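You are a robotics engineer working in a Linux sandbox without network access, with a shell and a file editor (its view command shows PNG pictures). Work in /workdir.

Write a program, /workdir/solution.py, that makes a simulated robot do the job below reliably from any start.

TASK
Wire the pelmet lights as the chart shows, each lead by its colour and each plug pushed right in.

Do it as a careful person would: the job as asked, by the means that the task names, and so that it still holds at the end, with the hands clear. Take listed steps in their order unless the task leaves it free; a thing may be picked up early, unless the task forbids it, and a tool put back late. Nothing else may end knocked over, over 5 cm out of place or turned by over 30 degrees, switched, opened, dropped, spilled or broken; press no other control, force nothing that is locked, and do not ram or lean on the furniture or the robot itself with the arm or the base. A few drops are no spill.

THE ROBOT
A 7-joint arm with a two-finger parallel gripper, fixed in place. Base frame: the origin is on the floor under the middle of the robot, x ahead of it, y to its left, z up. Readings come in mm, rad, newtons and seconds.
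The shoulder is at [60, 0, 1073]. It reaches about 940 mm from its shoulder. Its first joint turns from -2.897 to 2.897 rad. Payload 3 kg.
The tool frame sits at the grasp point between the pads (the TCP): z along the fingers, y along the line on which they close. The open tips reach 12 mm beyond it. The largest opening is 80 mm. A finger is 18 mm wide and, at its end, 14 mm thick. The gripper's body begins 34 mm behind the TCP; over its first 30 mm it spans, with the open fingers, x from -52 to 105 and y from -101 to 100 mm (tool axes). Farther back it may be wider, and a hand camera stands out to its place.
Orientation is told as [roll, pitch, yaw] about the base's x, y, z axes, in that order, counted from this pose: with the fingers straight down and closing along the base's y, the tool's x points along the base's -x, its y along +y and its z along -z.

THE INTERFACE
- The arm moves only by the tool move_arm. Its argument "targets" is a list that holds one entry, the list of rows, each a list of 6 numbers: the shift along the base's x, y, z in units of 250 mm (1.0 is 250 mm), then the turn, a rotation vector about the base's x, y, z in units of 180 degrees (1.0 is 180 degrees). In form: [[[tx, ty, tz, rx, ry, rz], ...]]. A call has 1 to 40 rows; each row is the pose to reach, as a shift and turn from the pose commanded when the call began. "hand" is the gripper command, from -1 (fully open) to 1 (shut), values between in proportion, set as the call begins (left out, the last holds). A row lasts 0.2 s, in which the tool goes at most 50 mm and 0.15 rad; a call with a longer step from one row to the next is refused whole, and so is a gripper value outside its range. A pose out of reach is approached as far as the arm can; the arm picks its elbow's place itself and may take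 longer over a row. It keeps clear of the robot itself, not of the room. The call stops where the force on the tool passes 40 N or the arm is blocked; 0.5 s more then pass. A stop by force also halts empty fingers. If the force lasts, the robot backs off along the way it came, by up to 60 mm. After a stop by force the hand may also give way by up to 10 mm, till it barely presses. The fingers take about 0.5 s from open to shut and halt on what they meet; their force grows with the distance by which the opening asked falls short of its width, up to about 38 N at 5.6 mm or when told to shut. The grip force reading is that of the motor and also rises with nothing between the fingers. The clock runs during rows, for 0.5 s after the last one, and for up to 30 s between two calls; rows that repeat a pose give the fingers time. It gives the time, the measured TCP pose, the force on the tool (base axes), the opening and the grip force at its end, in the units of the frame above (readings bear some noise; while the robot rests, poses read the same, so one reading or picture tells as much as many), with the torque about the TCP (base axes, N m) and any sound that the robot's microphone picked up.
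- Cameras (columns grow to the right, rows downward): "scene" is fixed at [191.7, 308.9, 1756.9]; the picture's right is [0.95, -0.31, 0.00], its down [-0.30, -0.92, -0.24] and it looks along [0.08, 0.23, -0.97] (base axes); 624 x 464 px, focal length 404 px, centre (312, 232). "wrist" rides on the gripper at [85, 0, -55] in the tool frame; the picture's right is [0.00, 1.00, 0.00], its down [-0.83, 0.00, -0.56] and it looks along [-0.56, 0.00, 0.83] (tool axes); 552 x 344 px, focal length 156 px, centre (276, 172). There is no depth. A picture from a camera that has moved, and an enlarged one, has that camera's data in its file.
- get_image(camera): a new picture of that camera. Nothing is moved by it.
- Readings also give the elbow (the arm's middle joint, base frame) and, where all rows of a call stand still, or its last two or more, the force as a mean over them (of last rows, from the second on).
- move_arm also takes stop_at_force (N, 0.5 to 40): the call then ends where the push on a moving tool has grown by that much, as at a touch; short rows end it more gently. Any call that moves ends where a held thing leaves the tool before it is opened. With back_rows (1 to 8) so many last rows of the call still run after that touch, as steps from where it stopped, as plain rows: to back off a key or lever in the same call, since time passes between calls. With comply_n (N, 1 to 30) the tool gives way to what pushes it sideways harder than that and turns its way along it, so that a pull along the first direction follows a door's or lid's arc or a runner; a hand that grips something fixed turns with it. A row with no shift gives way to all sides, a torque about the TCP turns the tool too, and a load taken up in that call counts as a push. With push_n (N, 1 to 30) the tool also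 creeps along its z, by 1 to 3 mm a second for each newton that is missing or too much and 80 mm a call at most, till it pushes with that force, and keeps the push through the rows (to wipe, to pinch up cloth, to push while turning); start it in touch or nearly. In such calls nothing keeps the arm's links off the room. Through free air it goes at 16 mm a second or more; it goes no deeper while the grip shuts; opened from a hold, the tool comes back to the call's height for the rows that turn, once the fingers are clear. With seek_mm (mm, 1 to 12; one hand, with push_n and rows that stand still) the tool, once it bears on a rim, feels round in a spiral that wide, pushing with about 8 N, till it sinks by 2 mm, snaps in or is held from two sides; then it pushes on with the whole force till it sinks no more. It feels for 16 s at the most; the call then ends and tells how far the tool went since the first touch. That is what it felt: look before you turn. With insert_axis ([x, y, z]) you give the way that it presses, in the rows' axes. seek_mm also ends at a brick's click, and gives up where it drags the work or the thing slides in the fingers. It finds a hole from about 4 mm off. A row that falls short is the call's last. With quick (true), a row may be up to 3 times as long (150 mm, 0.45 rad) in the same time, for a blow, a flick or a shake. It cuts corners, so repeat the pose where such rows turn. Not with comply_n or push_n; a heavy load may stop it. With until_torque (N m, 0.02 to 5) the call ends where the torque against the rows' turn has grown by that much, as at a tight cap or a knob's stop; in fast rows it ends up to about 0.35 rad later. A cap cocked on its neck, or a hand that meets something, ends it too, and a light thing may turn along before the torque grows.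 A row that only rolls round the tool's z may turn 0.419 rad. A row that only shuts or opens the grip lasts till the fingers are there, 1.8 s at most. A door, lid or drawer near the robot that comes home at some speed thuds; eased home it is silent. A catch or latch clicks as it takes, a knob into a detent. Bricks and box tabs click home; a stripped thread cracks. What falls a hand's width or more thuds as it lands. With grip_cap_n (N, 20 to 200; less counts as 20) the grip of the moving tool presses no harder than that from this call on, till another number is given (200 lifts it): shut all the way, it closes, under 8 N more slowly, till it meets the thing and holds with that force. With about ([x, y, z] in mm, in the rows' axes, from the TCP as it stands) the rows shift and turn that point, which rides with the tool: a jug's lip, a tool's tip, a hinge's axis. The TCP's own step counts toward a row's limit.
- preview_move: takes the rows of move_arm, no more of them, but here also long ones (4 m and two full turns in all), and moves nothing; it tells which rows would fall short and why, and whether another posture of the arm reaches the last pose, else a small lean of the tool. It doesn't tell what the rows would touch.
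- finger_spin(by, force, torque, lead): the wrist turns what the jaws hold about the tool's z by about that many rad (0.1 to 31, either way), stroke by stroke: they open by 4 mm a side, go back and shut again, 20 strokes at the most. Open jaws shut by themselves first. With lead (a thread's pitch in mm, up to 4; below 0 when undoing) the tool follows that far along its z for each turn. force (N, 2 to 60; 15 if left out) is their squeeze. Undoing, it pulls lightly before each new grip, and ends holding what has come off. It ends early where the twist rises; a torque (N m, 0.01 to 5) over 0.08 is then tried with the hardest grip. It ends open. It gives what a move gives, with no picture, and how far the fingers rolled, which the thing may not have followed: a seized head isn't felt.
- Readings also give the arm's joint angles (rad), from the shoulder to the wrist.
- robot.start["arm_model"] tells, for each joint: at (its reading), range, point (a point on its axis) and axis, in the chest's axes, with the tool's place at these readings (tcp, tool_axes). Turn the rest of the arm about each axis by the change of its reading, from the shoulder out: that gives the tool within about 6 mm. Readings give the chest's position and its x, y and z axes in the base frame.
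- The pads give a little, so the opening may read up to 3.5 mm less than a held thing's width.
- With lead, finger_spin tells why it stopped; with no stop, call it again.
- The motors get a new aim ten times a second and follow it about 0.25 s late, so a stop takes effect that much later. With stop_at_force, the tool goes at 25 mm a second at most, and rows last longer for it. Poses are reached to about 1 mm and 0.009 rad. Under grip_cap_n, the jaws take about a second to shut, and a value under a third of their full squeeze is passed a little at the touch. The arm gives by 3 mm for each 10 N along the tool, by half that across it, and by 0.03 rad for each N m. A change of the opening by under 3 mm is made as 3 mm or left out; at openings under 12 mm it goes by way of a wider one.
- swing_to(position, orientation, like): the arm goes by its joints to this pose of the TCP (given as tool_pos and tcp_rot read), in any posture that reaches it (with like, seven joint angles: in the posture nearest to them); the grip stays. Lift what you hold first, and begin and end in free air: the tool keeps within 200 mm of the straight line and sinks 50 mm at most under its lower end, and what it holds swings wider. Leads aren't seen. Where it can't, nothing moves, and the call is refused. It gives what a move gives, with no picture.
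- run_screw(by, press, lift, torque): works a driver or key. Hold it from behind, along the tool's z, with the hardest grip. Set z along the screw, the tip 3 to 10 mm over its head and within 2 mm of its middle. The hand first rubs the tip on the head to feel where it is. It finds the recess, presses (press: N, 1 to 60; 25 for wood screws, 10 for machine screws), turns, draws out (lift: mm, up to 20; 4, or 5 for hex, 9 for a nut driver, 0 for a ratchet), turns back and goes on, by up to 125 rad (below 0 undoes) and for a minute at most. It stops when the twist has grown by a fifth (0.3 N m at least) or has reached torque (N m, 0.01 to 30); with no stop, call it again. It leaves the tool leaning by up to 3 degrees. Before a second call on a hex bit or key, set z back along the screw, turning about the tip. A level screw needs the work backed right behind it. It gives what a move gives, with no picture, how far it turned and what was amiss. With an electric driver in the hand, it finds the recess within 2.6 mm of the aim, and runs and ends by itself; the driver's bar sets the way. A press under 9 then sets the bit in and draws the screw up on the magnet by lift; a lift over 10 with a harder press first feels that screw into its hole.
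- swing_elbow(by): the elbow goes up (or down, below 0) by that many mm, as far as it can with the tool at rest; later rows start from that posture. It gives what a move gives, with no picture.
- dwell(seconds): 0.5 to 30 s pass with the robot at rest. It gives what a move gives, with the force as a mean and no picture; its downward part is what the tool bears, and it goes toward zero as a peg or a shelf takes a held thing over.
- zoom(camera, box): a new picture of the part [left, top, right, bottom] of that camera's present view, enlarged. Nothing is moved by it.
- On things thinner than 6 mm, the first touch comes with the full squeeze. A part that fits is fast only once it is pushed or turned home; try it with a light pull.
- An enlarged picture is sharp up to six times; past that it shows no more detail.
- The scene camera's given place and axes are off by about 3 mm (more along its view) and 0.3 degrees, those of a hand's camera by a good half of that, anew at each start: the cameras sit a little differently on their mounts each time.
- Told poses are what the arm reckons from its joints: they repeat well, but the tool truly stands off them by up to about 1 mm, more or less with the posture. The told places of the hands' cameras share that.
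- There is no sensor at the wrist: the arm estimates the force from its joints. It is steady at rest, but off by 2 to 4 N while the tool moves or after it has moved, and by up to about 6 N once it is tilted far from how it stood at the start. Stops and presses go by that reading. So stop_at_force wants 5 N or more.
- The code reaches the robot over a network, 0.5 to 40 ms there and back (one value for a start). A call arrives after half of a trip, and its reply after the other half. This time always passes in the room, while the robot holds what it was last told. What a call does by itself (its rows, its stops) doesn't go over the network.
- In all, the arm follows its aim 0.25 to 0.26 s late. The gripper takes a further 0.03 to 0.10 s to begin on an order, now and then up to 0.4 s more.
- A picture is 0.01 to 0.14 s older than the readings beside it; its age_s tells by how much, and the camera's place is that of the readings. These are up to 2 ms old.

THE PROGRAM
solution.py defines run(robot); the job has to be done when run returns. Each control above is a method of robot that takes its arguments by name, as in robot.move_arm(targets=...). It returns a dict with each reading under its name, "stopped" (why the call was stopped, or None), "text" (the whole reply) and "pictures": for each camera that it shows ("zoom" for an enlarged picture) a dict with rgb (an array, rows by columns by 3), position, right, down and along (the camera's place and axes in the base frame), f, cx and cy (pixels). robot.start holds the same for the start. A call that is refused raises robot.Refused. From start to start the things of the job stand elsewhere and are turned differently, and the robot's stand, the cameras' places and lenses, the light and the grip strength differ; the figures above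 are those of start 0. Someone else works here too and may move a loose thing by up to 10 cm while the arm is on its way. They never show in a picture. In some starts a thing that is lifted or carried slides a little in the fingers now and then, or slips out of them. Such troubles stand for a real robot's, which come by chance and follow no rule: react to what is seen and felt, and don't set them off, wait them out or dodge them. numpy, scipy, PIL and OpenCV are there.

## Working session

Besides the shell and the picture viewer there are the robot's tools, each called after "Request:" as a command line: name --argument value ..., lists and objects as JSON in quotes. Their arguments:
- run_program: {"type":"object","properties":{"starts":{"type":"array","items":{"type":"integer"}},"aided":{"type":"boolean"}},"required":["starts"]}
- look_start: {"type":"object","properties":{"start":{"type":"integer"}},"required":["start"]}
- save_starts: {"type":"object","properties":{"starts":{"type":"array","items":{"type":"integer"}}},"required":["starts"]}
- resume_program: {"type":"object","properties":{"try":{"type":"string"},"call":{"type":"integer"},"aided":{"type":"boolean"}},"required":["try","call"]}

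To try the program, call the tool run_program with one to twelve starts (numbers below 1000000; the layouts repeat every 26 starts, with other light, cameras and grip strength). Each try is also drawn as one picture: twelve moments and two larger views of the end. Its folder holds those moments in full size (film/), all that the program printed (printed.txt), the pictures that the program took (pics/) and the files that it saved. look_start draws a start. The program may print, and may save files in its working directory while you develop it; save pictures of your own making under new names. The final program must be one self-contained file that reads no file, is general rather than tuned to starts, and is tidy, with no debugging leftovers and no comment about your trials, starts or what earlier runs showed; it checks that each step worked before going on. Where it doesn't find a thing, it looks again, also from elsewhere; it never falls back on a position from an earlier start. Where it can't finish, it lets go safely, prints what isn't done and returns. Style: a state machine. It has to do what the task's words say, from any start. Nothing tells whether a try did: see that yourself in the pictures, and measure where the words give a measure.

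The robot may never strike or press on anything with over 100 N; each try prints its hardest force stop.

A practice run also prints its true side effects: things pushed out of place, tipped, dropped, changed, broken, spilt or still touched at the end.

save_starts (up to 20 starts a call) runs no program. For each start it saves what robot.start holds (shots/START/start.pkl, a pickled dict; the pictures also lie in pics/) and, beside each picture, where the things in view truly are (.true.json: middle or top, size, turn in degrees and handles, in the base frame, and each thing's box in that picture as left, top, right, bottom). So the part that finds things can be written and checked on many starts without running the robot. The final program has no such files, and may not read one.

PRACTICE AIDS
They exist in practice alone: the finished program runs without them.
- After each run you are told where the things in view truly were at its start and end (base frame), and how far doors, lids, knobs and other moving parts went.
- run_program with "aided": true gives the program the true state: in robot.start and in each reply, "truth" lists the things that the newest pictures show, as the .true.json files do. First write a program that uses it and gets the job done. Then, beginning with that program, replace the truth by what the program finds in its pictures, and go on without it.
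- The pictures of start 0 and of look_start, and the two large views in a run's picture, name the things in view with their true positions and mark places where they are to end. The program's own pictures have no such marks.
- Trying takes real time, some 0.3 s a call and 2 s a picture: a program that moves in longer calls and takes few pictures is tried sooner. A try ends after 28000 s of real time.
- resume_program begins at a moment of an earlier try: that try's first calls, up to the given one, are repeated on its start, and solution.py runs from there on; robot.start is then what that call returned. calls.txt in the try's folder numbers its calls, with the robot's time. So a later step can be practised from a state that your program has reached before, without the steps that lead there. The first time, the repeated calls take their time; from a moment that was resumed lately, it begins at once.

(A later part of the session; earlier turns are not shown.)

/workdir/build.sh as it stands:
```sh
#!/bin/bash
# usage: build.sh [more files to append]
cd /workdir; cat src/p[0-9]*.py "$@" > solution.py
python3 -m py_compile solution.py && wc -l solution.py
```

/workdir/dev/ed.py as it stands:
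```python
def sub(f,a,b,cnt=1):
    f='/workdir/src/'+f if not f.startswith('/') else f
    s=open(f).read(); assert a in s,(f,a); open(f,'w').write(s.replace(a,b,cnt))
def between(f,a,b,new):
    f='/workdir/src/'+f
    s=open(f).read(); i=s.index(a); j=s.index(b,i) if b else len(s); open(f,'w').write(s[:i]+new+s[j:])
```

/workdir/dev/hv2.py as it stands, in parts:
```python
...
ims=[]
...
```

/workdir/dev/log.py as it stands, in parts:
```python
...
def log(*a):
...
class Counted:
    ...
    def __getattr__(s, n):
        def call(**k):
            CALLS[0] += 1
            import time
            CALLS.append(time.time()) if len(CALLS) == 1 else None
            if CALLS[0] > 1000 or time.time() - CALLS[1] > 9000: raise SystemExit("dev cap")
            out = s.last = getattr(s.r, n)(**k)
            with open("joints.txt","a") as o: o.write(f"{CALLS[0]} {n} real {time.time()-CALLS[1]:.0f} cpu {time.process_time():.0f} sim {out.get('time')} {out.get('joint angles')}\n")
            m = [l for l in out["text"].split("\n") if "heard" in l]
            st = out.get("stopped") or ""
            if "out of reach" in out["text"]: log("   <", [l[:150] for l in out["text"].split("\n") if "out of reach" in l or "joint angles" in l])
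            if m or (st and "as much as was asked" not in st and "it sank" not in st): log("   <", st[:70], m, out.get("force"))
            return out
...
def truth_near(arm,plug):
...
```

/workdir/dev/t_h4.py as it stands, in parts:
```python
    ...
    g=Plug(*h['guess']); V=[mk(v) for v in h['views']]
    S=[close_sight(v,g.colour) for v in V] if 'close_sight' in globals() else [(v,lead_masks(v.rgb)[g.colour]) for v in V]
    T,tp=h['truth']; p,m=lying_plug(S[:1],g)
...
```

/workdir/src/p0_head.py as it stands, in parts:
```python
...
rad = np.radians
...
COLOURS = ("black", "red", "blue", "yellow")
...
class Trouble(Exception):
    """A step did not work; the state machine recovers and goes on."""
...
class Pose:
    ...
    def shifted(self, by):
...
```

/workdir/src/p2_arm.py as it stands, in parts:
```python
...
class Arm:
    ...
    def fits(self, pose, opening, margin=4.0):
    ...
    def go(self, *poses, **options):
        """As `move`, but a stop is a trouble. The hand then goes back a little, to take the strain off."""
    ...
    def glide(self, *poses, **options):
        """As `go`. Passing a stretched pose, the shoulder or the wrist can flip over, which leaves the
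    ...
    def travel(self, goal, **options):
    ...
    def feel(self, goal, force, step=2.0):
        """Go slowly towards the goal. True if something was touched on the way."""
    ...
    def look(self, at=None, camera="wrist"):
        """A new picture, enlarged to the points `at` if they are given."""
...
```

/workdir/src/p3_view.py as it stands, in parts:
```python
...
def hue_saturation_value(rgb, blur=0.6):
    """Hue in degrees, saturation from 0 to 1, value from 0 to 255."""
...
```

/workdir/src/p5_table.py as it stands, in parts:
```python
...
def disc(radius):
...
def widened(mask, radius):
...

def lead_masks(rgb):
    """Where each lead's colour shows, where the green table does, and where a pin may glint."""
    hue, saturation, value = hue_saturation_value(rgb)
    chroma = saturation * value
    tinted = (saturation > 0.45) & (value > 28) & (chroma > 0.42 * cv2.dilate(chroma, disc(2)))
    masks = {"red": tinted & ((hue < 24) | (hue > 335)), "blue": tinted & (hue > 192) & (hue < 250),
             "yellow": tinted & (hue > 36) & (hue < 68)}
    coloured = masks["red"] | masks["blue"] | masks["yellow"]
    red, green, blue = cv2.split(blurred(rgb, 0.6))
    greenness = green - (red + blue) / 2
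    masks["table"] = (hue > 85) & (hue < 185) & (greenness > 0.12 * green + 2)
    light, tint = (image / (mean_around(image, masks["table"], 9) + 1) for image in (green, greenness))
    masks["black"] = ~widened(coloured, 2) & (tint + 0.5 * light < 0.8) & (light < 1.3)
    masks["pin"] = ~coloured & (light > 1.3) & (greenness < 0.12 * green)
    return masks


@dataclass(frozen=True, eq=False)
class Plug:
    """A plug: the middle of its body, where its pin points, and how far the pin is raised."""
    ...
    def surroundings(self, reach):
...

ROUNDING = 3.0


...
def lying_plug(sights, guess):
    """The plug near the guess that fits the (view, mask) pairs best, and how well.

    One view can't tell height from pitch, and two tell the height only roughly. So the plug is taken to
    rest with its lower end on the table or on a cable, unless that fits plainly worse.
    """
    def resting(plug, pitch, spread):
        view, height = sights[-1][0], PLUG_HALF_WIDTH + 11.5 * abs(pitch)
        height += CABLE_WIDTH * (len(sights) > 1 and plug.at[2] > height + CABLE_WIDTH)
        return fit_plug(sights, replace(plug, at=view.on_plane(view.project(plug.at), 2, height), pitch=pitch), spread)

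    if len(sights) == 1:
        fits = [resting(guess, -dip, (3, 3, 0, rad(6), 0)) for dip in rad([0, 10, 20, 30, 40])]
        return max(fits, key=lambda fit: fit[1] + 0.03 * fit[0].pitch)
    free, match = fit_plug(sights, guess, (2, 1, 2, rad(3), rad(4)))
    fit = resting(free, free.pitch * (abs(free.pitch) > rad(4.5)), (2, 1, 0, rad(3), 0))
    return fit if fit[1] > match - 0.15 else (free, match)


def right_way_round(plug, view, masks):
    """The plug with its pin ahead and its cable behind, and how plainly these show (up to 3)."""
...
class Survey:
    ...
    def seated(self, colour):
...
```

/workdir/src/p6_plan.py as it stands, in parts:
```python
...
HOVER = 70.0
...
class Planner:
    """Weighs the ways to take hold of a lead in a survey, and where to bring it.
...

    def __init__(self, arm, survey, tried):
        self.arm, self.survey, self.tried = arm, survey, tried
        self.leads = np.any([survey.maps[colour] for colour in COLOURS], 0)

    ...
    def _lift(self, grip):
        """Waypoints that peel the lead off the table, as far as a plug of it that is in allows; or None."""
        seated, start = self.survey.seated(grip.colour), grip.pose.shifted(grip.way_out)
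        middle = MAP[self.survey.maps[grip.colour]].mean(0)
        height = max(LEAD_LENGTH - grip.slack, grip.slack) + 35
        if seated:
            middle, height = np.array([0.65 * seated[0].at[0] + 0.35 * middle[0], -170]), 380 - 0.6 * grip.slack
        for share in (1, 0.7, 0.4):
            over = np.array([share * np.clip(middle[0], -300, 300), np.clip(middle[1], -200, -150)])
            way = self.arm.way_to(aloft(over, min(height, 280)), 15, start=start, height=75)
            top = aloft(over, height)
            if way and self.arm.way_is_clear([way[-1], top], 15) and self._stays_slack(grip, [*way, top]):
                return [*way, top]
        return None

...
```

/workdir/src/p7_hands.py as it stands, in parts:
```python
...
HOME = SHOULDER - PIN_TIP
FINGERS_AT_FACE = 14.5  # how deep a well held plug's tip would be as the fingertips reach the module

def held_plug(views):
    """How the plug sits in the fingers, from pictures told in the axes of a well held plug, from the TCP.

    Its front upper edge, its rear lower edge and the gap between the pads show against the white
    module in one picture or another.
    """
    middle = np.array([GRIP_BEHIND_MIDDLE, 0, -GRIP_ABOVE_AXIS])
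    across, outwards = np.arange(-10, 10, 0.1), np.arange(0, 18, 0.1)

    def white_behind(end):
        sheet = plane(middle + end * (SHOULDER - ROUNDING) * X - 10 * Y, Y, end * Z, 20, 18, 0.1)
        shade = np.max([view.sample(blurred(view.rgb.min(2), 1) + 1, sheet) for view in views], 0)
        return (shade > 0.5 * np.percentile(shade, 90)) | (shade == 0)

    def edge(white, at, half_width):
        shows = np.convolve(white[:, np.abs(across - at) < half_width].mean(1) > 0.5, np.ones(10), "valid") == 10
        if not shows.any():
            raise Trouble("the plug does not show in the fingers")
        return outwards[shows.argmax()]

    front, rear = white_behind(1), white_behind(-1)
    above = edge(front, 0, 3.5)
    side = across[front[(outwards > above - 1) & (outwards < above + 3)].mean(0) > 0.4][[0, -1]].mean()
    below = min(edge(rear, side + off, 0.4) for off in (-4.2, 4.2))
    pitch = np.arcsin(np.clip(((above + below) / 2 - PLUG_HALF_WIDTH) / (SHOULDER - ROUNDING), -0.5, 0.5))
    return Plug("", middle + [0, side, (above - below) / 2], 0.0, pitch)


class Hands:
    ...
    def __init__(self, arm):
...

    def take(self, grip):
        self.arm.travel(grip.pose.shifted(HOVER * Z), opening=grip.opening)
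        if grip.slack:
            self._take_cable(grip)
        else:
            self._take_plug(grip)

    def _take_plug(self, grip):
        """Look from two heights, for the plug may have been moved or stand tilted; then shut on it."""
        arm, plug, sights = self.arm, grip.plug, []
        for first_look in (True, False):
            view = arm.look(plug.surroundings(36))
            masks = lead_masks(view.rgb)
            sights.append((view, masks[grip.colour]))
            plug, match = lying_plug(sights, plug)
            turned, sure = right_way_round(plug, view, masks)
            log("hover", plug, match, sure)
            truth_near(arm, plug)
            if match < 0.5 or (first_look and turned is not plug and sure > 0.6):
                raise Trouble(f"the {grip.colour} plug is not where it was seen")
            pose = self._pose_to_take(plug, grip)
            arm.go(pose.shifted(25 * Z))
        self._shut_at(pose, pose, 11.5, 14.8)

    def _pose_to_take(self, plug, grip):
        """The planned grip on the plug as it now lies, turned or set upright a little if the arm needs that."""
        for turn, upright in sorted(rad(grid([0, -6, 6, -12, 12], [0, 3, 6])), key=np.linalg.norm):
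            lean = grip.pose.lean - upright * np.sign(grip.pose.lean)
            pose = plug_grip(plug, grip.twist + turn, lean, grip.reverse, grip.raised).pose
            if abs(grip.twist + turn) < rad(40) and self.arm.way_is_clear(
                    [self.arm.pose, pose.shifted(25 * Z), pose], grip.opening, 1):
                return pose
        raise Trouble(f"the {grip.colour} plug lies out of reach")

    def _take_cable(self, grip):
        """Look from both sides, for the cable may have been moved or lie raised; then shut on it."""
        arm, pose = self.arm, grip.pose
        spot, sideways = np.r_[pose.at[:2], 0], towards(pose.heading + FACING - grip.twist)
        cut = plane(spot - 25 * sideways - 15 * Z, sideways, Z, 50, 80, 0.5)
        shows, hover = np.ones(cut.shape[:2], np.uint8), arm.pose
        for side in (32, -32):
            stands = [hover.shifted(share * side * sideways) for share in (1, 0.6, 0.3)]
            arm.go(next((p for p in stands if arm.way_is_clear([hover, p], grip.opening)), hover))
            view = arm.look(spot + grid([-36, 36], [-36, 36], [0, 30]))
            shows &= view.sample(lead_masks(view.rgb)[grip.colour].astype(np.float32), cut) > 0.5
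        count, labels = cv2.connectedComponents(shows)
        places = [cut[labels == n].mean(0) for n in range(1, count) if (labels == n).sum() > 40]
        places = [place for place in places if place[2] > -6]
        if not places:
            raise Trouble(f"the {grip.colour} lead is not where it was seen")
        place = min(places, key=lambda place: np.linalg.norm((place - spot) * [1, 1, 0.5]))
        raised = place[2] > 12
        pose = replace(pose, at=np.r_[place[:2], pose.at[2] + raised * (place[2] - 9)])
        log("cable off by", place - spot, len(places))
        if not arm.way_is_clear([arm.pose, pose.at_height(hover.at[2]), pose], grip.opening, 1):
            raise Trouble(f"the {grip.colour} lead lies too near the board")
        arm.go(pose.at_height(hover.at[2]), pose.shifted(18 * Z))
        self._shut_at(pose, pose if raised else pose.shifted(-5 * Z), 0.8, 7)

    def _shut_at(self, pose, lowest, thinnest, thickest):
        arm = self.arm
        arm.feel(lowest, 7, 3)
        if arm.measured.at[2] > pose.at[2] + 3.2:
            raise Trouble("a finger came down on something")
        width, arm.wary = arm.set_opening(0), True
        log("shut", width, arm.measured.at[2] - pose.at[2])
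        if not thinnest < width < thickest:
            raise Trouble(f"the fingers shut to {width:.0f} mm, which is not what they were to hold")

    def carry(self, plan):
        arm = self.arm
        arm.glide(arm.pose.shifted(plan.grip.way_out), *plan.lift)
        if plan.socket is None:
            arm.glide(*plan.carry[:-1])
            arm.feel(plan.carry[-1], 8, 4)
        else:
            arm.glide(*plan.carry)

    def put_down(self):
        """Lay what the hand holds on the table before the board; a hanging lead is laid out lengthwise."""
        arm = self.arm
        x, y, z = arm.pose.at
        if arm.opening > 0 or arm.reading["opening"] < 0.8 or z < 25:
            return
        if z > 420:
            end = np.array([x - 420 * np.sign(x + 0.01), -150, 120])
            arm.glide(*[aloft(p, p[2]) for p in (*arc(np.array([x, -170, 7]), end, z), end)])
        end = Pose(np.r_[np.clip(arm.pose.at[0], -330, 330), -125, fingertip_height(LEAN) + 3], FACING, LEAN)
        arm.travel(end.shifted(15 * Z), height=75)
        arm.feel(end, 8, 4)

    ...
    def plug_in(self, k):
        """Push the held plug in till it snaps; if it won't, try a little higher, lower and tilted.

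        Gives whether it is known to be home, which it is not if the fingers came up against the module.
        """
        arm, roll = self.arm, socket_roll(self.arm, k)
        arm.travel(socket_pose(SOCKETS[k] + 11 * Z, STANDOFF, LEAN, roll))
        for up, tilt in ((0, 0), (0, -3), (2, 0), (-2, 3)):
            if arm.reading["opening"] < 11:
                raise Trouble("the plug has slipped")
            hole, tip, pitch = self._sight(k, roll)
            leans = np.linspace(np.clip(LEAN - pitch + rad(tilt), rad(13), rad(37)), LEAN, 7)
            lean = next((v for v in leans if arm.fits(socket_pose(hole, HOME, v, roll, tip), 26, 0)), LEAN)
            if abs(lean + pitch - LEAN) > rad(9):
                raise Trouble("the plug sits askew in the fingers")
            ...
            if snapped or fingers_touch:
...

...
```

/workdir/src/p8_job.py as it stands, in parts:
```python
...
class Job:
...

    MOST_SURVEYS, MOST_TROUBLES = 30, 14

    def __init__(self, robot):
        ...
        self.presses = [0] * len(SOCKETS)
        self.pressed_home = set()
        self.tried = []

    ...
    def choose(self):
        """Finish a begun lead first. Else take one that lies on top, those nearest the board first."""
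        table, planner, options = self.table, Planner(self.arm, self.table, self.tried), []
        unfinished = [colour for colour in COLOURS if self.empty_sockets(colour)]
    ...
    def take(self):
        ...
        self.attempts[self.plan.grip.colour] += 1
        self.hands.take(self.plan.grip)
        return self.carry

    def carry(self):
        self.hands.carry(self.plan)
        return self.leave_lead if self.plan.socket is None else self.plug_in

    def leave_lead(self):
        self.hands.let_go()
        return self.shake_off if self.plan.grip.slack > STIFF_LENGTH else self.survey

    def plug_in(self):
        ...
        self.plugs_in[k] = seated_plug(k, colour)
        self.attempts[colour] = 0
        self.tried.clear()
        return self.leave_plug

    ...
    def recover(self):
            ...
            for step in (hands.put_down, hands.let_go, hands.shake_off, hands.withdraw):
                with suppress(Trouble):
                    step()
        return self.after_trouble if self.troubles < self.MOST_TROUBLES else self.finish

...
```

```bash
cd /workdir && python3 - <<'E'
exec(open('/workdir/dev/ed.py').read())
between('p5_table.py','def lead_masks','    masks = {"red"','''def lead_masks(rgb, reach=9):
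    """Where each lead's colour shows, where the green table does, and where a pin may glint.

    The black lead is told from shadows by the light on the table within about `reach` pixels.
    """
    hue, saturation, value = hue_saturation_value(rgb)
    chroma, glare = saturation * value, value > 1.4 * np.median(value)
    tinted = (saturation > 0.45 - 0.2 * glare) & (value > 28) & (chroma > 0.42 * cv2.dilate(chroma, disc(2)))
''')
sub('p5_table.py','masks["table"], 9) + 1)','masks["table"], reach) + 1)')
sub('p5_table.py','''@dataclass(frozen=True, eq=False)
class Plug:''','''def close_sight(view, colour):
    """A view from near by with the lead's mask, which is 0.5 where other leads may hide this one."""
    masks = lead_masks(view.rgb, 24)
    return view, np.maximum(masks[colour], 0.5 * widened(np.any([masks[c] for c in COLOURS if c != colour], 0), 2))


@dataclass(frozen=True, eq=False)
class Plug:''')
sub('p5_table.py','''    fit = resting(free, free.pitch * (abs(free.pitch) > rad(4.5)), (2, 1, 0, rad(3), 0))
    return fit if fit[1] > match - 0.15 else (free, match)''','''    fits = [resting(free, pitch, (2, 1, 0, rad(3), 0)) for pitch in (0.0, free.pitch)] + [(free, match)]
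    return fits[np.argmax([fit[1] for fit in fits] - np.array([0, FLAT, FLAT + 0.15]))]''')
sub('p5_table.py','ROUNDING = 3.0','ROUNDING = 3.0\nFLAT=float(__import__("os").environ.get("FLAT",0.04))')
E
for f in 0.0 0.05; do FLAT=$f python3 dev/t_h4.py > dev/h_$f.txt & done; wait; cat dev/h_0.0.txt; echo; cat dev/h_0.05.txt
```

```text
 022_start1 57 black  true z7 p  0 | 1st [ 0.  0. -0.] p0 m0.88 | 2nd [-2.9  0.2  1.5] p8 m0.92
 022_start1 230 blue   true z12 p-25 | 1st [-1.  0.  1.] p-30 m0.65 | 2nd [-5.2  0.   4.6] p-33 m0.50
 022_start1 341 red    true z9 p  0 | 1st [ 2.  0. -2.] p0 m0.86 | 2nd [ 4.5  0.2 -1.9] p1 m0.81
 022_start3 199 blue   true z10 p -7 | 1st [ 4. -0.  1.] p-20 m0.84 | 2nd [-1.3 -0.1  3.1] p-15 m0.84
 022_start3 497 red    true z10 p -8 | 1st [ 2. -0. -3.] p0 m0.89 | 2nd [-1.9  0.3  0. ] p0 m0.88
 022_start5 279 black  true z13 p-16 | 1st [ 0.  1. -2.] p-20 m0.66 | 2nd [-1.   1.5  3.6] p-33 m0.67
 022_start5 449 black  true z7 p  0 | 1st [-0. -1.  0.] p0 m0.88 | 2nd [-4.  -1.3  1.8] p8 m0.90
027_start16 84 yellow true z10 p  4 | 1st [ 6. -3. -3.] p0 m0.79 | 2nd [ 0.4 -1.1 -0. ] p13 m0.81
027_start17 354 red    true z27 p-43 | 1st [-14.  -3. -20.] p0 m0.55 | 2nd [-16.5  -3.9 -19.9] p0 m0.06
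027_start17 423 red    true z11 p-13 | 1st [ 1.  1. -2.] p-10 m0.87 | 2nd [-2.9  1.7 -1. ] p0 m0.77
027_start21 136 red    true z7 p  1 | 1st [-0.  0.  4.] p-20 m0.93 | 2nd [-0.3  0.4  4.9] p-25 m0.89
027_start21 259 black  true z7 p -2 | 1st [-1.  1. -0.] p0 m0.59 | 2nd [-27.4  -0.5  -0.1] p0 m0.36
027_start21 274 black  true z7 p -2 | 1st [-3. -0.  2.] p-10 m0.75 | 2nd [-2.4 -0.1  0.9] p-5 m0.60
027_start21 429 blue   true z8 p -4 | 1st [2. 1. 1.] p-10 m0.76 | 2nd [-1.9  1.   1.9] p15 m0.70
027_start22 141 black  true z8 p  2 | 1st [ 2. -0. -1.] p0 m0.73 | 2nd [-1.3 -2.1  2.2] p0 m0.38
 030_start0 81 black  true z7 p  0 | 1st [-2.  1.  2.] p-10 m0.90 | 2nd [-1.1  1.   0.4] p-1 m0.54
030_start12 156 black  true z9 p  0 | 1st [ 1.  1. -2.] p0 m0.89 | 2nd [ 3.9  0.7 -2.2] p0 m0.85
030_start14 141 red    true z7 p  0 | 1st [ 1. -1.  4.] p-20 m0.90 | 2nd [ 0.8 -0.5  3.4] p-18 m0.85
030_start19 108 black  true z5 p  0 | 1st [-1.  0.  2.] p0 m0.67 | 2nd [-1.5  0.5  2.1] p-2 m0.60
030_start19 195 red    true z5 p  0 | 1st [-1.  1.  6.] p-20 m0.81 | 2nd [-3.5  0.4  4.7] p0 m0.80
030_start20 288 black  true z10 p  0 | 1st [ 3.  1. -3.] p0 m0.73 | 2nd [ 0.8 -0.7  7.7] p-38 m0.72
030_start20 329 black  true z10 p  0 | 1st [-4. -2. -3.] p0 m0.66 | 2nd [-1.5 -2.   0. ] p0 m0.45
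 030_start4 89 black  true z10 p-11 | 1st [-1.  0. -1.] p-10 m0.87 | 2nd [ 0.1  0.1 -2.7] p0 m0.83
 030_start7 129 black  true z7 p -1 | 1st [-0. -1. -0.] p0 m0.94 | 2nd [-1.2 -0.8  3.1] p-17 m0.84
 030_start7 260 black  true z9 p -8 | 1st [ 1.  1. -2.] p0 m0.88 | 2nd [-1.2  0.5  0.8] p0 m0.89
 030_start7 439 blue   true z10 p -6 | 1st [ 2. -0.  5.] p-40 m0.77 | 2nd [-0.1 -0.2  7.1] p-37 m0.72
 030_start7 526 blue   true z8 p -3 | 1st [ 9. -3.  5.] p-30 m0.60
 030_start7 556 blue   true z8 p -3 | 1st [ 9. -3.  5.] p-30 m0.56
 030_start9 267 red    true z7 p  0 | 1st [26.  2.  8.] p-40 m0.55
 030_start9 369 red    true z7 p  0 | 1st [ 1.  1. -0.] p0 m0.91 | 2nd [ 0.8  0.6 -0.3] p0 m0.59
 030_start9 387 red    true z7 p  0 | 1st [ 1.  1. -0.] p0 m0.88 | 2nd [ 0.7  0.9 -0.1] p-1 m0.50
261 247 241 [0.1 0.  0.2 0.2] [1.28 0.81 1.21 4.87] [ 4.5  2.2  7.7 38.4] 0.8490073938765766

 022_start1 57 black  true z7 p  0 | 1st [ 0.  0. -0.] p0 m0.88 | 2nd [-2.9  0.2  1.5] p8 m0.92
 022_start1 230 blue   true z12 p-25 | 1st [-1.  0.  1.] p-30 m0.65 | 2nd [-2.9  0.6 -2.1] p0 m0.47
 022_start1 341 red    true z9 p  0 | 1st [ 2.  0. -2.] p0 m0.86 | 2nd [ 5.2  0.3 -2.1] p0 m0.77
022_start15 319 yellow true z10 p-15 | 1st [ 0. -0. -1.] p-10 m0.87 | 2nd [ 2.  -0.4  0.4] p0 m0.78
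 022_start3 497 red    true z10 p -8 | 1st [ 2. -0. -3.] p0 m0.89 | 2nd [-1.9  0.3  0. ] p0 m0.88
 022_start5 279 black  true z13 p-16 | 1st [ 0.  1. -2.] p-20 m0.66 | 2nd [-1.   1.5  3.6] p-33 m0.67
027_start16 84 yellow true z10 p  4 | 1st [ 6. -3. -3.] p0 m0.79 | 2nd [ 0.4 -1.1 -0. ] p13 m0.81
027_start17 354 red    true z27 p-43 | 1st [-14.  -3. -20.] p0 m0.55 | 2nd [-16.3  -3.9 -20. ] p0 m0.06
027_start17 423 red    true z11 p-13 | 1st [ 1.  1. -2.] p-10 m0.87 | 2nd [-2.9  1.7 -1. ] p0 m0.77
 027_start2 337 black  true z7 p  0 | 1st [ 3. -1.  0.] p0 m0.94 | 2nd [ 3.5 -1.   0.4] p0 m0.89
027_start21 136 red    true z7 p  1 | 1st [-0.  0.  4.] p-20 m0.93 | 2nd [-0.3  0.4  4.9] p-25 m0.89
027_start21 259 black  true z7 p -2 | 1st [-1.  1. -0.] p0 m0.59 | 2nd [-27.4  -0.5  -0.1] p0 m0.36
027_start21 274 black  true z7 p -2 | 1st [-3. -0.  2.] p-10 m0.75 | 2nd [-0.9  0.6 -0.1] p0 m0.60
027_start21 429 blue   true z8 p -4 | 1st [2. 1. 1.] p-10 m0.76 | 2nd [-1.9  1.   1.9] p15 m0.70
027_start22 141 black  true z8 p  2 | 1st [ 2. -0. -1.] p0 m0.73 | 2nd [-1.3 -2.1  2.2] p0 m0.38
027_start22 156 black  true z8 p  2 | 1st [ 2. -1. -1.] p0 m0.67 | 2nd [ 2.4 -0.4 -0.8] p0 m0.64
027_start22 405 red    true z11 p-14 | 1st [ 2. -1. -2.] p-10 m0.87 | 2nd [ 0.1 -0.7 -0.8] p0 m0.85
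 030_start0 81 black  true z7 p  0 | 1st [-2.  1.  2.] p-10 m0.90 | 2nd [-0.8  0.9  0.2] p0 m0.54
 030_start0 368 red    true z9 p -9 | 1st [ 1. -1. -2.] p0 m0.92 | 2nd [ 2.4 -1.3 -1.8] p0 m0.83
030_start12 156 black  true z9 p  0 | 1st [ 1.  1. -2.] p0 m0.89 | 2nd [ 3.9  0.7 -2.2] p0 m0.85
030_start19 108 black  true z5 p  0 | 1st [-1.  0.  2.] p0 m0.67 | 2nd [-1.2  0.3  1.7] p0 m0.59
030_start19 195 red    true z5 p  0 | 1st [-1.  1.  6.] p-20 m0.81 | 2nd [-3.5  0.4  4.7] p0 m0.80
030_start20 288 black  true z10 p  0 | 1st [ 3.  1. -3.] p0 m0.73 | 2nd [ 0.8 -0.7  7.7] p-38 m0.72
030_start20 329 black  true z10 p  0 | 1st [-4. -2. -3.] p0 m0.66 | 2nd [-1.5 -2.   0. ] p0 m0.45
 030_start4 89 black  true z10 p-11 | 1st [-1.  0. -1.] p-10 m0.87 | 2nd [ 0.1  0.1 -2.7] p0 m0.83
 030_start7 129 black  true z7 p -1 | 1st [-0. -1. -0.] p0 m0.94 | 2nd [-1.2 -0.8  3.1] p-17 m0.84
 030_start7 260 black  true z9 p -8 | 1st [ 1.  1. -2.] p0 m0.88 | 2nd [-1.2  0.5  0.8] p0 m0.89
 030_start7 439 blue   true z10 p -6 | 1st [ 2. -0.  5.] p-40 m0.77 | 2nd [-0.1 -0.2  7.1] p-37 m0.72
 030_start7 526 blue   true z8 p -3 | 1st [ 9. -3.  5.] p-30 m0.60
 030_start7 556 blue   true z8 p -3 | 1st [ 9. -3.  5.] p-30 m0.56
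 030_start9 267 red    true z7 p  0 | 1st [26.  2.  8.] p-40 m0.55
 030_start9 369 red    true z7 p  0 | 1st [ 1.  1. -0.] p0 m0.91 | 2nd [ 0.8  0.6 -0.3] p0 m0.59
 030_start9 387 red    true z7 p  0 | 1st [ 1.  1. -0.] p0 m0.88 | 2nd [ 1.   0.9 -0.3] p0 m0.48
261 247 241 [ 0.4  0.  -0.   0.3] [1.27 0.81 1.2  4.82] [ 5.2  2.1  7.7 38.4] 0.8445878640934863
```

```bash
cd /workdir && python3 - <<'E'
exec(open('/workdir/dev/ed.py').read())
between('p5_table.py','def close_sight','@dataclass(frozen=True, eq=False)\nclass Plug:','')
sub('p5_table.py','''    fits = [resting(free, pitch, (2, 1, 0, rad(3), 0)) for pitch in (0.0, free.pitch)] + [(free, match)]
    return fits[np.argmax([fit[1] for fit in fits] - np.array([0, FLAT, FLAT + 0.15]))]''','''    fit = resting(free, free.pitch * (abs(free.pitch) > rad(4.5)), (2, 1, 0, rad(3), 0))
    return fit if fit[1] > match - 0.15 else (free, match)''')
sub('p5_table.py','\nFLAT=float(__import__("os").environ.get("FLAT",0.04))','')
sub('/workdir/dev/t_h4.py',"lead_masks(v.rgb)[g.colour]","lead_masks(v.rgb,int(os.environ['R']))[g.colour]")
E
for f in 9 30; do R=$f python3 dev/t_h4.py > dev/h_$f.txt & done; wait; grep -E "black|^2|start9|start7 6" dev/h_9.txt; echo; grep -E "black|^2" dev/h_30.txt; python3 dev/hv2.py 030_start9:369 030_start7:617
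```

```text
 022_start5 279 black  true z13 p-16 | 1st [ 0.  1. -2.] p-20 m0.63 | 2nd [-1.2  1.4  3.6] p-32 m0.61
 027_start2 337 black  true z7 p  0 | 1st [ 3. -1.  0.] p0 m0.94 | 2nd [ 3.4 -1.1  0.4] p0 m0.91
027_start21 259 black  true z7 p -2 | 1st [-1.  0. -0.] p0 m0.57 | 2nd [-23.9   5.8   1.3] p-7 m0.29
027_start21 274 black  true z7 p -2 | 1st [-4. -1.  2.] p-10 m0.60 | 2nd [-2.2 -0.4  0.9] p-5 m0.54
027_start22 141 black  true z8 p  2 | 1st [ 2. -0. -1.] p0 m0.65 | 2nd [ 2.1 -0.5 -0.8] p0 m0.30
027_start22 156 black  true z8 p  2 | 1st [ 2. -1. -1.] p0 m0.59 | 2nd [ 2.5 -0.3 -0.8] p0 m0.57
 030_start0 81 black  true z7 p  0 | 1st [-1.  1.  2.] p-10 m0.85 | 2nd [-0.8  0.9  0.2] p0 m0.53
030_start19 108 black  true z5 p  0 | 1st [-3.  1.  4.] p-10 m0.67 | 2nd [-0.8  0.4  1.7] p0 m0.57
030_start20 288 black  true z10 p  0 | 1st [ 3. -0.  5.] p-40 m0.81 | 2nd [ 0.9 -0.3  8.1] p-41 m0.77
030_start20 329 black  true z10 p  0 | 1st [-2. -1. -1.] p-10 m0.69 | 2nd [ 0.3 -1.6  0.9] p5 m0.49
 030_start7 129 black  true z7 p -1 | 1st [ 0. -1. -0.] p0 m0.94 | 2nd [-1.1 -0.6  3.2] p-17 m0.84
261 247 242 [ 0.4  0.   0.1 -0.7] [1.23 0.81 1.25 4.84] [ 5.3  2.1  8.1 40.6] 0.864221156060425

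 022_start5 279 black  true z13 p-16 | 1st [-0.  1. -4.] p-10 m0.76 | 2nd [-1.   1.3  4.5] p-37 m0.79
 027_start2 337 black  true z7 p  0 | 1st [ 3. -1.  0.] p0 m0.91 | 2nd [ 3.5 -1.   0.4] p0 m0.88
027_start21 259 black  true z7 p -2 | 1st [-3. -0.  2.] p-10 m0.69 | 2nd [-27.6   3.5   5.1] p-26 m0.26
027_start22 141 black  true z8 p  2 | 1st [ 2. -0. -1.] p0 m0.75 | 2nd [-1.3 -2.   2.2] p0 m0.40
027_start22 156 black  true z8 p  2 | 1st [ 2. -1. -1.] p0 m0.72 | 2nd [ 2.4 -0.3 -0.8] p0 m0.64
 030_start0 81 black  true z7 p  0 | 1st [-2.  1.  2.] p-10 m0.90 | 2nd [-1.   1.   0.2] p0 m0.56
030_start20 288 black  true z10 p  0 | 1st [ 3. -1.  5.] p-40 m0.81 | 2nd [ 1.  -0.7  8.1] p-40 m0.67
030_start20 329 black  true z10 p  0 | 1st [-4. -2. -3.] p0 m0.68 | 2nd [-0.8 -1.8 -0.5] p13 m0.42
 030_start7 129 black  true z7 p -1 | 1st [-0. -1. -0.] p0 m0.94 | 2nd [-1.3 -0.7  3.3] p-17 m0.84
261 247 242 [ 0.3  0.   0.1 -0.5] [1.29 0.81 1.25 5.  ] [ 5.3  2.2  8.1 40.2] 0.8676820476035254
030_start9:369 Plug(colour='red', at=array([-193.67763317, -250.37673659,    7.        ]), heading=np.float64(-1.697332697564486), pitch=np.float64(0.0)) 0.6942272594738605 (array([-194.2, -249.5,    7.3]), 0)
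030_start7:617 Plug(colour='blue', at=array([-283.07947373, -233.48105317,    7.        ]), heading=np.float64(-0.8979719001510823), pitch=np.float64(0.0)) 0.9062076434554015 (array([-283.3, -234.7,    7.2]), 0)
```

View /workdir/dev/m0.png

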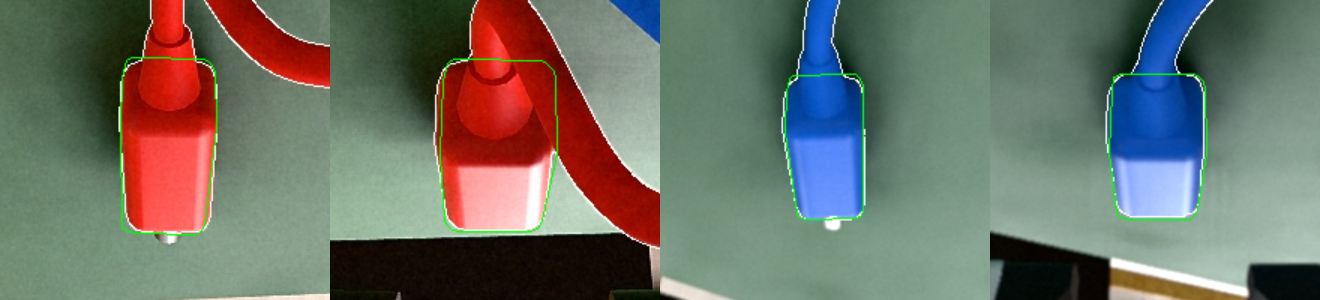

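```bash
cd /workdir && python3 - <<'E'
exec(open('/workdir/dev/ed.py').read())
sub('p7_hands.py','''FINGERS_AT_FACE = 14.5''','''CABLE, PLUG, PLUG_ON_EDGE = (0.8, 7), (11.5, 14.8), (17.2, 19)  # the openings at which the fingers hold them
FINGERS_AT_FACE = 14.5''')
between('p7_hands.py','    def take(self','    def _pose_to_take','''    def take(self, plan):
        grip = plan.grip
        self.arm.travel(grip.pose.shifted(HOVER * Z), opening=grip.opening)
        if grip.slack:
            self._take_cable(grip)
        else:
            self._take_plug(grip, [PLUG, PLUG_ON_EDGE] if plan.socket is None else [PLUG])

    def _take_plug(self, grip, widths):
        """Look from two heights, for the plug may have been moved or stand tilted; then shut on it."""
        arm, plug, sights = self.arm, grip.plug, []
        for first_look in (True, False):
            view = arm.look(plug.surroundings(36))
            masks = lead_masks(view.rgb, 24)
            sights.append((view, masks[grip.colour]))
            plug, match = lying_plug(sights, plug)
            turned, sure = right_way_round(plug, view, masks)
            log("hover", plug, match, sure)
            truth_near(arm, plug)
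            if match < 0.4 or first_look and (match < 0.5 or turned is not plug and sure > 0.6):
                raise Trouble(f"the {grip.colour} plug is not where it was seen")
            pose = self._pose_to_take(plug, grip)
            arm.go(pose.shifted(25 * Z))
        self._shut_at(pose, pose, widths)

''')
sub('p7_hands.py','pose.shifted(-5 * Z), 0.8, 7)','pose.shifted(-5 * Z), [CABLE])')
sub('p7_hands.py','self._shut_at(pose, pose, 11.5, 14.8)','self._shut_at(pose, pose, [PLUG])')
sub('p7_hands.py','def _shut_at(self, pose, lowest, thinnest, thickest):','def _shut_at(self, pose, lowest, widths):')
sub('p7_hands.py','arm.feel(lowest, 7, 3)','arm.feel(lowest, 7)')
sub('p7_hands.py','if not thinnest < width < thickest:','if not any(least < width < most for least, most in widths):')
sub('p7_hands.py','''            arm.glide(*plan.carry[:-1])
            arm.feel(plan.carry[-1], 8, 4)
''','''            arm.glide(*plan.carry[:-1], plan.carry[-1].shifted(15 * Z))
            arm.feel(plan.carry[-1], 8)
''')
sub('p7_hands.py','arm.feel(end, 8, 4)','arm.feel(end, 8)')
sub('p7_hands.py','''arm.reading["opening"] < 0.8 or''','''arm.reading["opening"] < CABLE[0] or''')
sub('p7_hands.py','''if arm.reading["opening"] < 11:''','''if arm.reading["opening"] < PLUG[0] - 0.5:''')
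sub('p7_hands.py','''    side = across[front[(outwards > above - 1) & (outwards < above + 3)].mean(0) > 0.4][[0, -1]].mean()
''','''    gap = across[front[(outwards > above - 1) & (outwards < above + 3)].mean(0) > 0.4]
    side = (gap[0] + gap[-1]) / 2 if len(gap) else 0.0
''')
sub('p8_job.py','self.hands.take(self.plan.grip)','self.hands.take(self.plan)')
sub('p8_job.py','''        self.hands.carry(self.plan)
''','''        try:
            self.hands.carry(self.plan)
        except Trouble:
            self.snagged.add(self.plan.grip.colour)
            raise
''')
sub('p8_job.py','''        self.pressed_home = set()
''','''        self.pressed_home, self.snagged = set(), set()
''')
sub('p8_job.py','''        self.attempts[colour] = 0
''','''        self.attempts[colour] = 0
        self.snagged.discard(colour)
''')
sub('p8_job.py','Planner(self.arm, self.table, self.tried)','Planner(self.arm, self.table, self.tried, self.snagged)')
sub('p6_plan.py','''    def __init__(self, arm, survey, tried):
        self.arm, self.survey, self.tried = arm, survey, tried
''','''    def __init__(self, arm, survey, tried, snagged):
        self.arm, self.survey, self.tried, self.snagged = arm, survey, tried, snagged
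''')
sub('p6_plan.py','''            middle, height = np.array([0.65 * seated[0].at[0] + 0.35 * middle[0], -170]), 380 - 0.6 * grip.slack
''','''            middle = np.array([0.65 * seated[0].at[0] + 0.35 * middle[0], -170])
            height = 120 if grip.colour in self.snagged else 380 - 0.6 * grip.slack
''')
sub('p6_plan.py','''as far as a plug of it that is in allows; or None."""''','''as far as a plug of it that is in allows; or None.

        If such a lead has snagged, it may run under another one, and is kept low.
        """''')
sub('p8_job.py','with suppress(Trouble):\n                    step()','with suppress(Trouble, arm.robot.Refused):\n                    step()')
sub('p8_job.py','MOST_SURVEYS, MOST_TROUBLES = 30, 14','MOST_SURVEYS, MOST_TROUBLES = 40, 20')
E
sed -i 's/CALLS\[0\] > 1000 or time.time() - CALLS\[1\] > 9000/CALLS[0] > 1100 or time.time() - CALLS[1] > 9000/' dev/log.py
head -30 runs/030_start8/log.txt | cut -c1-100 | head -8; head -12 runs/030_start8/calls.txt; cat src/p4_board.py; python3 dev/replay.py 030_start7:481,499 030_start9:264
```

```text
[19] FRAME [324.5289024566654, 584.4036320555153, 742.2368411708082, 0.0006083612074340682]
[19] CAM [0.670361858925639, 0.5185998650943712, 1.0321713780178596, 0.0025495752763497544, -0.00218
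[19] ['blue', 'black', 'black', 'red', 'blue', 'yellow', 'red', 'yellow']
[25] SURVEY 1 black(66.1,-81.2,7.0 h-163 p-0.0) black(52.3,-37.5,7.0 h-161 p-0.0) red(-94.6,-224.2,7
[25] gaps {0: None, 1: None, 2: None, 3: None, 4: None, 5: None, 6: None, 7: None}
[25] strays 17
[25] option black black(66.1,-81.2,7.0 h-163 p-0.0) under 0.00 grip None
[25] option black black(52.3,-37.5,7.0 h-161 p-0.0) under 0.00 grip None
1 0.0 s get_image
2 0.7 s get_image
3 7.0 s move_arm
4 7.0 s get_image
5 7.8 s zoom
6 9.5 s move_arm
7 11.0 s move_arm
8 15.1 s move_arm
9 15.2 s get_image
10 17.7 s move_arm
11 17.7 s get_image
12 20.4 s move_arm

# ------------------------------------------------------------------------- the board and its chart

OVER_ALL = BENCH_HEIGHT + 510  # a height at which the hand clears all that stands on the bench
# Where the hand looks at the sockets from: x, y, z, and its turn and lean in degrees.
SOCKET_VIEWS = ((-170, -130, 130, 0, 25), (-60, -150, 140, 55, 10), (-110, -120, 170, 0, -20),
                (110, -120, 170, 0, -20), (60, -150, 140, -55, 10), (170, -130, 130, 0, 25))


def board_pattern():
    """Places on and around the board: what shows there, and how much that speaks for the board."""
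    on = np.concatenate([np.linspace(a + 10, b - 10, 2 + (b - a) // 35) for a, b in MODULES])
    gaps = [-365, -263, -114, 112, 138, 232, 262, 365]
    bare = np.r_[-385, -360, -260:141:40, 247, 360, 385]
    return (("white", 1.0, np.r_[grid(on, [10, 28], [101]), grid(on, [0], [40])]),
            ("white", -1.0, np.r_[grid(gaps, [30], [101]), grid(on, [-14], [20])]),
            ("wood", 1.0, np.r_[grid(bare, [38], [120, 150]), grid(bare, [46], [165])]),
            ("wood", -0.5, np.r_[grid([-412, 412], [38], [120, 150]), grid(bare[3:-4], [70], [178])]),
            ("green", 0.5, grid(bare, [-60], [0])))


def find_board(view):
    """The board's frame, roughly, from a picture from above (base frame), and a score up to 2.5."""
    hue, saturation, value = hue_saturation_value(view.rgb)
    masks = {"white": (saturation < 0.18) & (value > 105),
             "wood": (hue > 20) & (hue < 49) & (saturation > 0.43) & (value > 40),
             "green": (hue > 90) & (hue < 180) & (saturation > 0.16)}
    if not masks["wood"].any():
        return Frame(), 0.0
    soft = {name: cv2.GaussianBlur(mask.astype(np.float32), (0, 0), 1.5) for name, mask in masks.items()}
    pattern = board_pattern()

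    def score(origins, yaw):
        origins = np.c_[origins, np.full(len(origins), BENCH_HEIGHT)][:, None]
        return sum(weight * view.sample(soft[name], origins + Frame(yaw=yaw).to_base(points)).mean(1)
                   for name, weight, points in pattern)

    wood = view.on_plane(np.argwhere(masks["wood"])[:, ::-1], 2, BENCH_HEIGHT + 135)
    wood = 12 * np.unique(np.round(wood[:, :2] / 12), axis=0)
    guesses = []
    for yaw in rad(np.arange(-180, 180, 3)):
        origins = wood - 38 * towards(yaw + FACING)[:2]
        scores = score(origins, yaw)
        guesses.append((scores.max(), *origins[scores.argmax()], 300 * yaw))
    simplex = max(guesses)[1:] + np.r_[np.zeros((1, 3)), 6 * np.eye(3)]
    best = minimize(lambda v: -score(v[None, :2], v[2] / 300)[0], simplex[0], method="Nelder-Mead",
                    options={"initial_simplex": simplex, "xatol": 0.2})
    return Frame([*best.x[:2], BENCH_HEIGHT], best.x[2] / 300), -best.fun


def grey(view):
    return view.rgb.astype(np.float32).mean(2)


def hole_contrast(view, points, rim=7.5):
    """How much each point of the faces looks like a dark hole with white all round it."""
    image = grey(view)
    ring = np.min([view.sample(image, points + rim * (np.cos(a) * X + np.sin(a) * Z))
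                   for a in rad(np.arange(0, 360, 45))], 0)
    return np.maximum(ring - view.sample(image, points), 0) / (ring + 30)


def find_hole(view, guess, reach, rim=7.5):
    """The middle of the hole near the guess, in the plane of the faces; None if it doesn't show."""
    near = plane(guess - reach * (X + Z), X, Z, 2 * reach, 2 * reach, 0.5)
    contrast = hole_contrast(view, near, rim)
    if contrast.max() < 0.25:
        return None
    middle = near[contrast > 0.8 * contrast.max()].mean(0)
    for _ in range(2):
        patch = plane(middle - 6.5 * (X + Z), X, Z, 13.1, 13.1, 0.25)
        shade = view.sample(grey(view), patch)
        dark = np.clip((0.8 * np.percentile(shade, 75) - shade) / np.percentile(shade, 75), 0, 0.4)
        dark *= np.linalg.norm(patch - middle, axis=2) < rim - 1
        if not 12 < dark.sum() / 0.4 / 16 < 70:
            return None
        middle = (patch * dark[..., None]).sum((0, 1)) / dark.sum()
    return middle


def sockets_moved(by):
    """The sockets of a board that is shifted and a little turned (x, y, z, turn)."""
    return by[..., None, :3] + SOCKETS + by[..., None, 3:] * SOCKETS[:, :1] * Y


def locate_sockets(views):
    """How the board stands in the frame (shift, turn) and how the camera sits on its mount, or None."""
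    near = np.arange(-20, 21, 2.5)
    guesses = grid(near, near, near[2:-2], rad([-1, -0.5, 0, 0.5, 1]))
    guess = guesses[sum(hole_contrast(view, sockets_moved(guesses)).sum(1) for view in views).argmax()]
    sights = []
    for view in views:
        holes = {k: find_hole(view, point, 5) for k, point in enumerate(sockets_moved(guess))}
        holes = {k: view.project(hole) for k, hole in holes.items() if hole is not None}
        if holes:
            sights.append((view, list(holes), np.array(list(holes.values()))))
    seen = [k for _, ks, _ in sights for k in ks]
    if len(set(seen)) < len(SOCKETS) or len(seen) < 1.5 * len(SOCKETS):
        return None

    def misses(v):
        true_views = [(view.corrected(v[4:]), ks, pixels) for view, ks, pixels in sights]
        rays = [np.cross(sockets_moved(v[:4])[ks] - view.at, view.rays(pixels)) for view, ks, pixels in true_views]
        return np.r_[np.vstack(rays).ravel(), v[4:7] / 4, v[7:] / rad(0.25)]

    fit = least_squares(misses, np.r_[guess, np.zeros(6)], loss="soft_l1", x_scale="jac")
    return (fit.x[:4], fit.x[4:]) if np.percentile(np.abs(fit.fun), 95) < 2 else None


CHART_UP = unit(CHART_TOP - CHART_FOOT)
CHART_SHEET = plane(CHART_TOP - 250 * X, X, -CHART_UP, 500, 310, 1.0)


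def read_chart(view):
    """The colour that the chart gives each socket, from left to right, or None.

    The chart draws the sockets in one row, spaced as on the board, each as a dot in its lead's colour.
    """
    hue, saturation, value = hue_saturation_value(view.sample(view.rgb, CHART_SHEET))
    paper = cv2.dilate(value, np.ones((21, 21)))
    tinted = (saturation > 0.35) & (value > 0.3 * paper)
    inks = {"black": (value < 0.55 * paper) & ~tinted, "red": tinted & ((hue < 20) | (hue > 335)),
            "blue": tinted & (hue > 195) & (hue < 250), "yellow": tinted & (hue > 30) & (hue < 65)}
    ink = np.stack([inks[colour] for colour in COLOURS], -1).astype(np.float32)
    dots = cv2.GaussianBlur(ink, (0, 0), 3) - cv2.GaussianBlur(ink, (0, 0), 7)
    rows = grid(np.arange(225, 276), np.arange(60, 200), np.arange(0.5, 0.65, 0.004))
    columns = np.round(rows[:, :1] + rows[:, 2:] * SOCKETS[:, 0]).astype(int)
    found = cv2.dilate(dots, np.ones((5, 3)))[rows[:, 1:2].astype(int), columns]
    best = found[np.log(np.maximum(found.max(2), 0.01)).sum(1).argmax()]
    colours = [COLOURS[n] for n in best.argmax(1)]
    return colours if best.max(1).min() > 0.15 and sorted(colours) == sorted(2 * COLOURS) else None
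030_start7 | 481 | 2.4s | spot [40.0, -250.0, 7.0] 30.00 hang 66.00 shift False | PLAN blue (31.6,-134.9,12.0 h11 l0 r0) slack 66.00 twist -20.00 False to None 
030_start7 | 499 | 2.2s | spot [40.0, -250.0, 7.0] 30.00 hang 66.00 shift False | PLAN blue (31.9,-135.6,14.7 h-159 l25 r0) slack 66.00 twist -20.00 True to None 
030_start9 | 264 | 1.9s | spot [-340.0, -210.0, 7.0] 180.00 hang 603.00 shift False | PLAN red (-180.2,-179.8,16.5 h175 l0 r0) slack 0.00 twist 0.00 False to None raised
```

```bash
cd /workdir && ./build.sh dev/log.py && python3 -c "
import runpy; runpy.run_path('solution.py'); print([l+26*k for l,k in zip((1,2,3,5,10,11,16,17,21,22,24,25),range(1,13))])"
```

```text
1756 solution.py
[27, 54, 81, 109, 140, 167, 198, 225, 255, 282, 310, 337]
```

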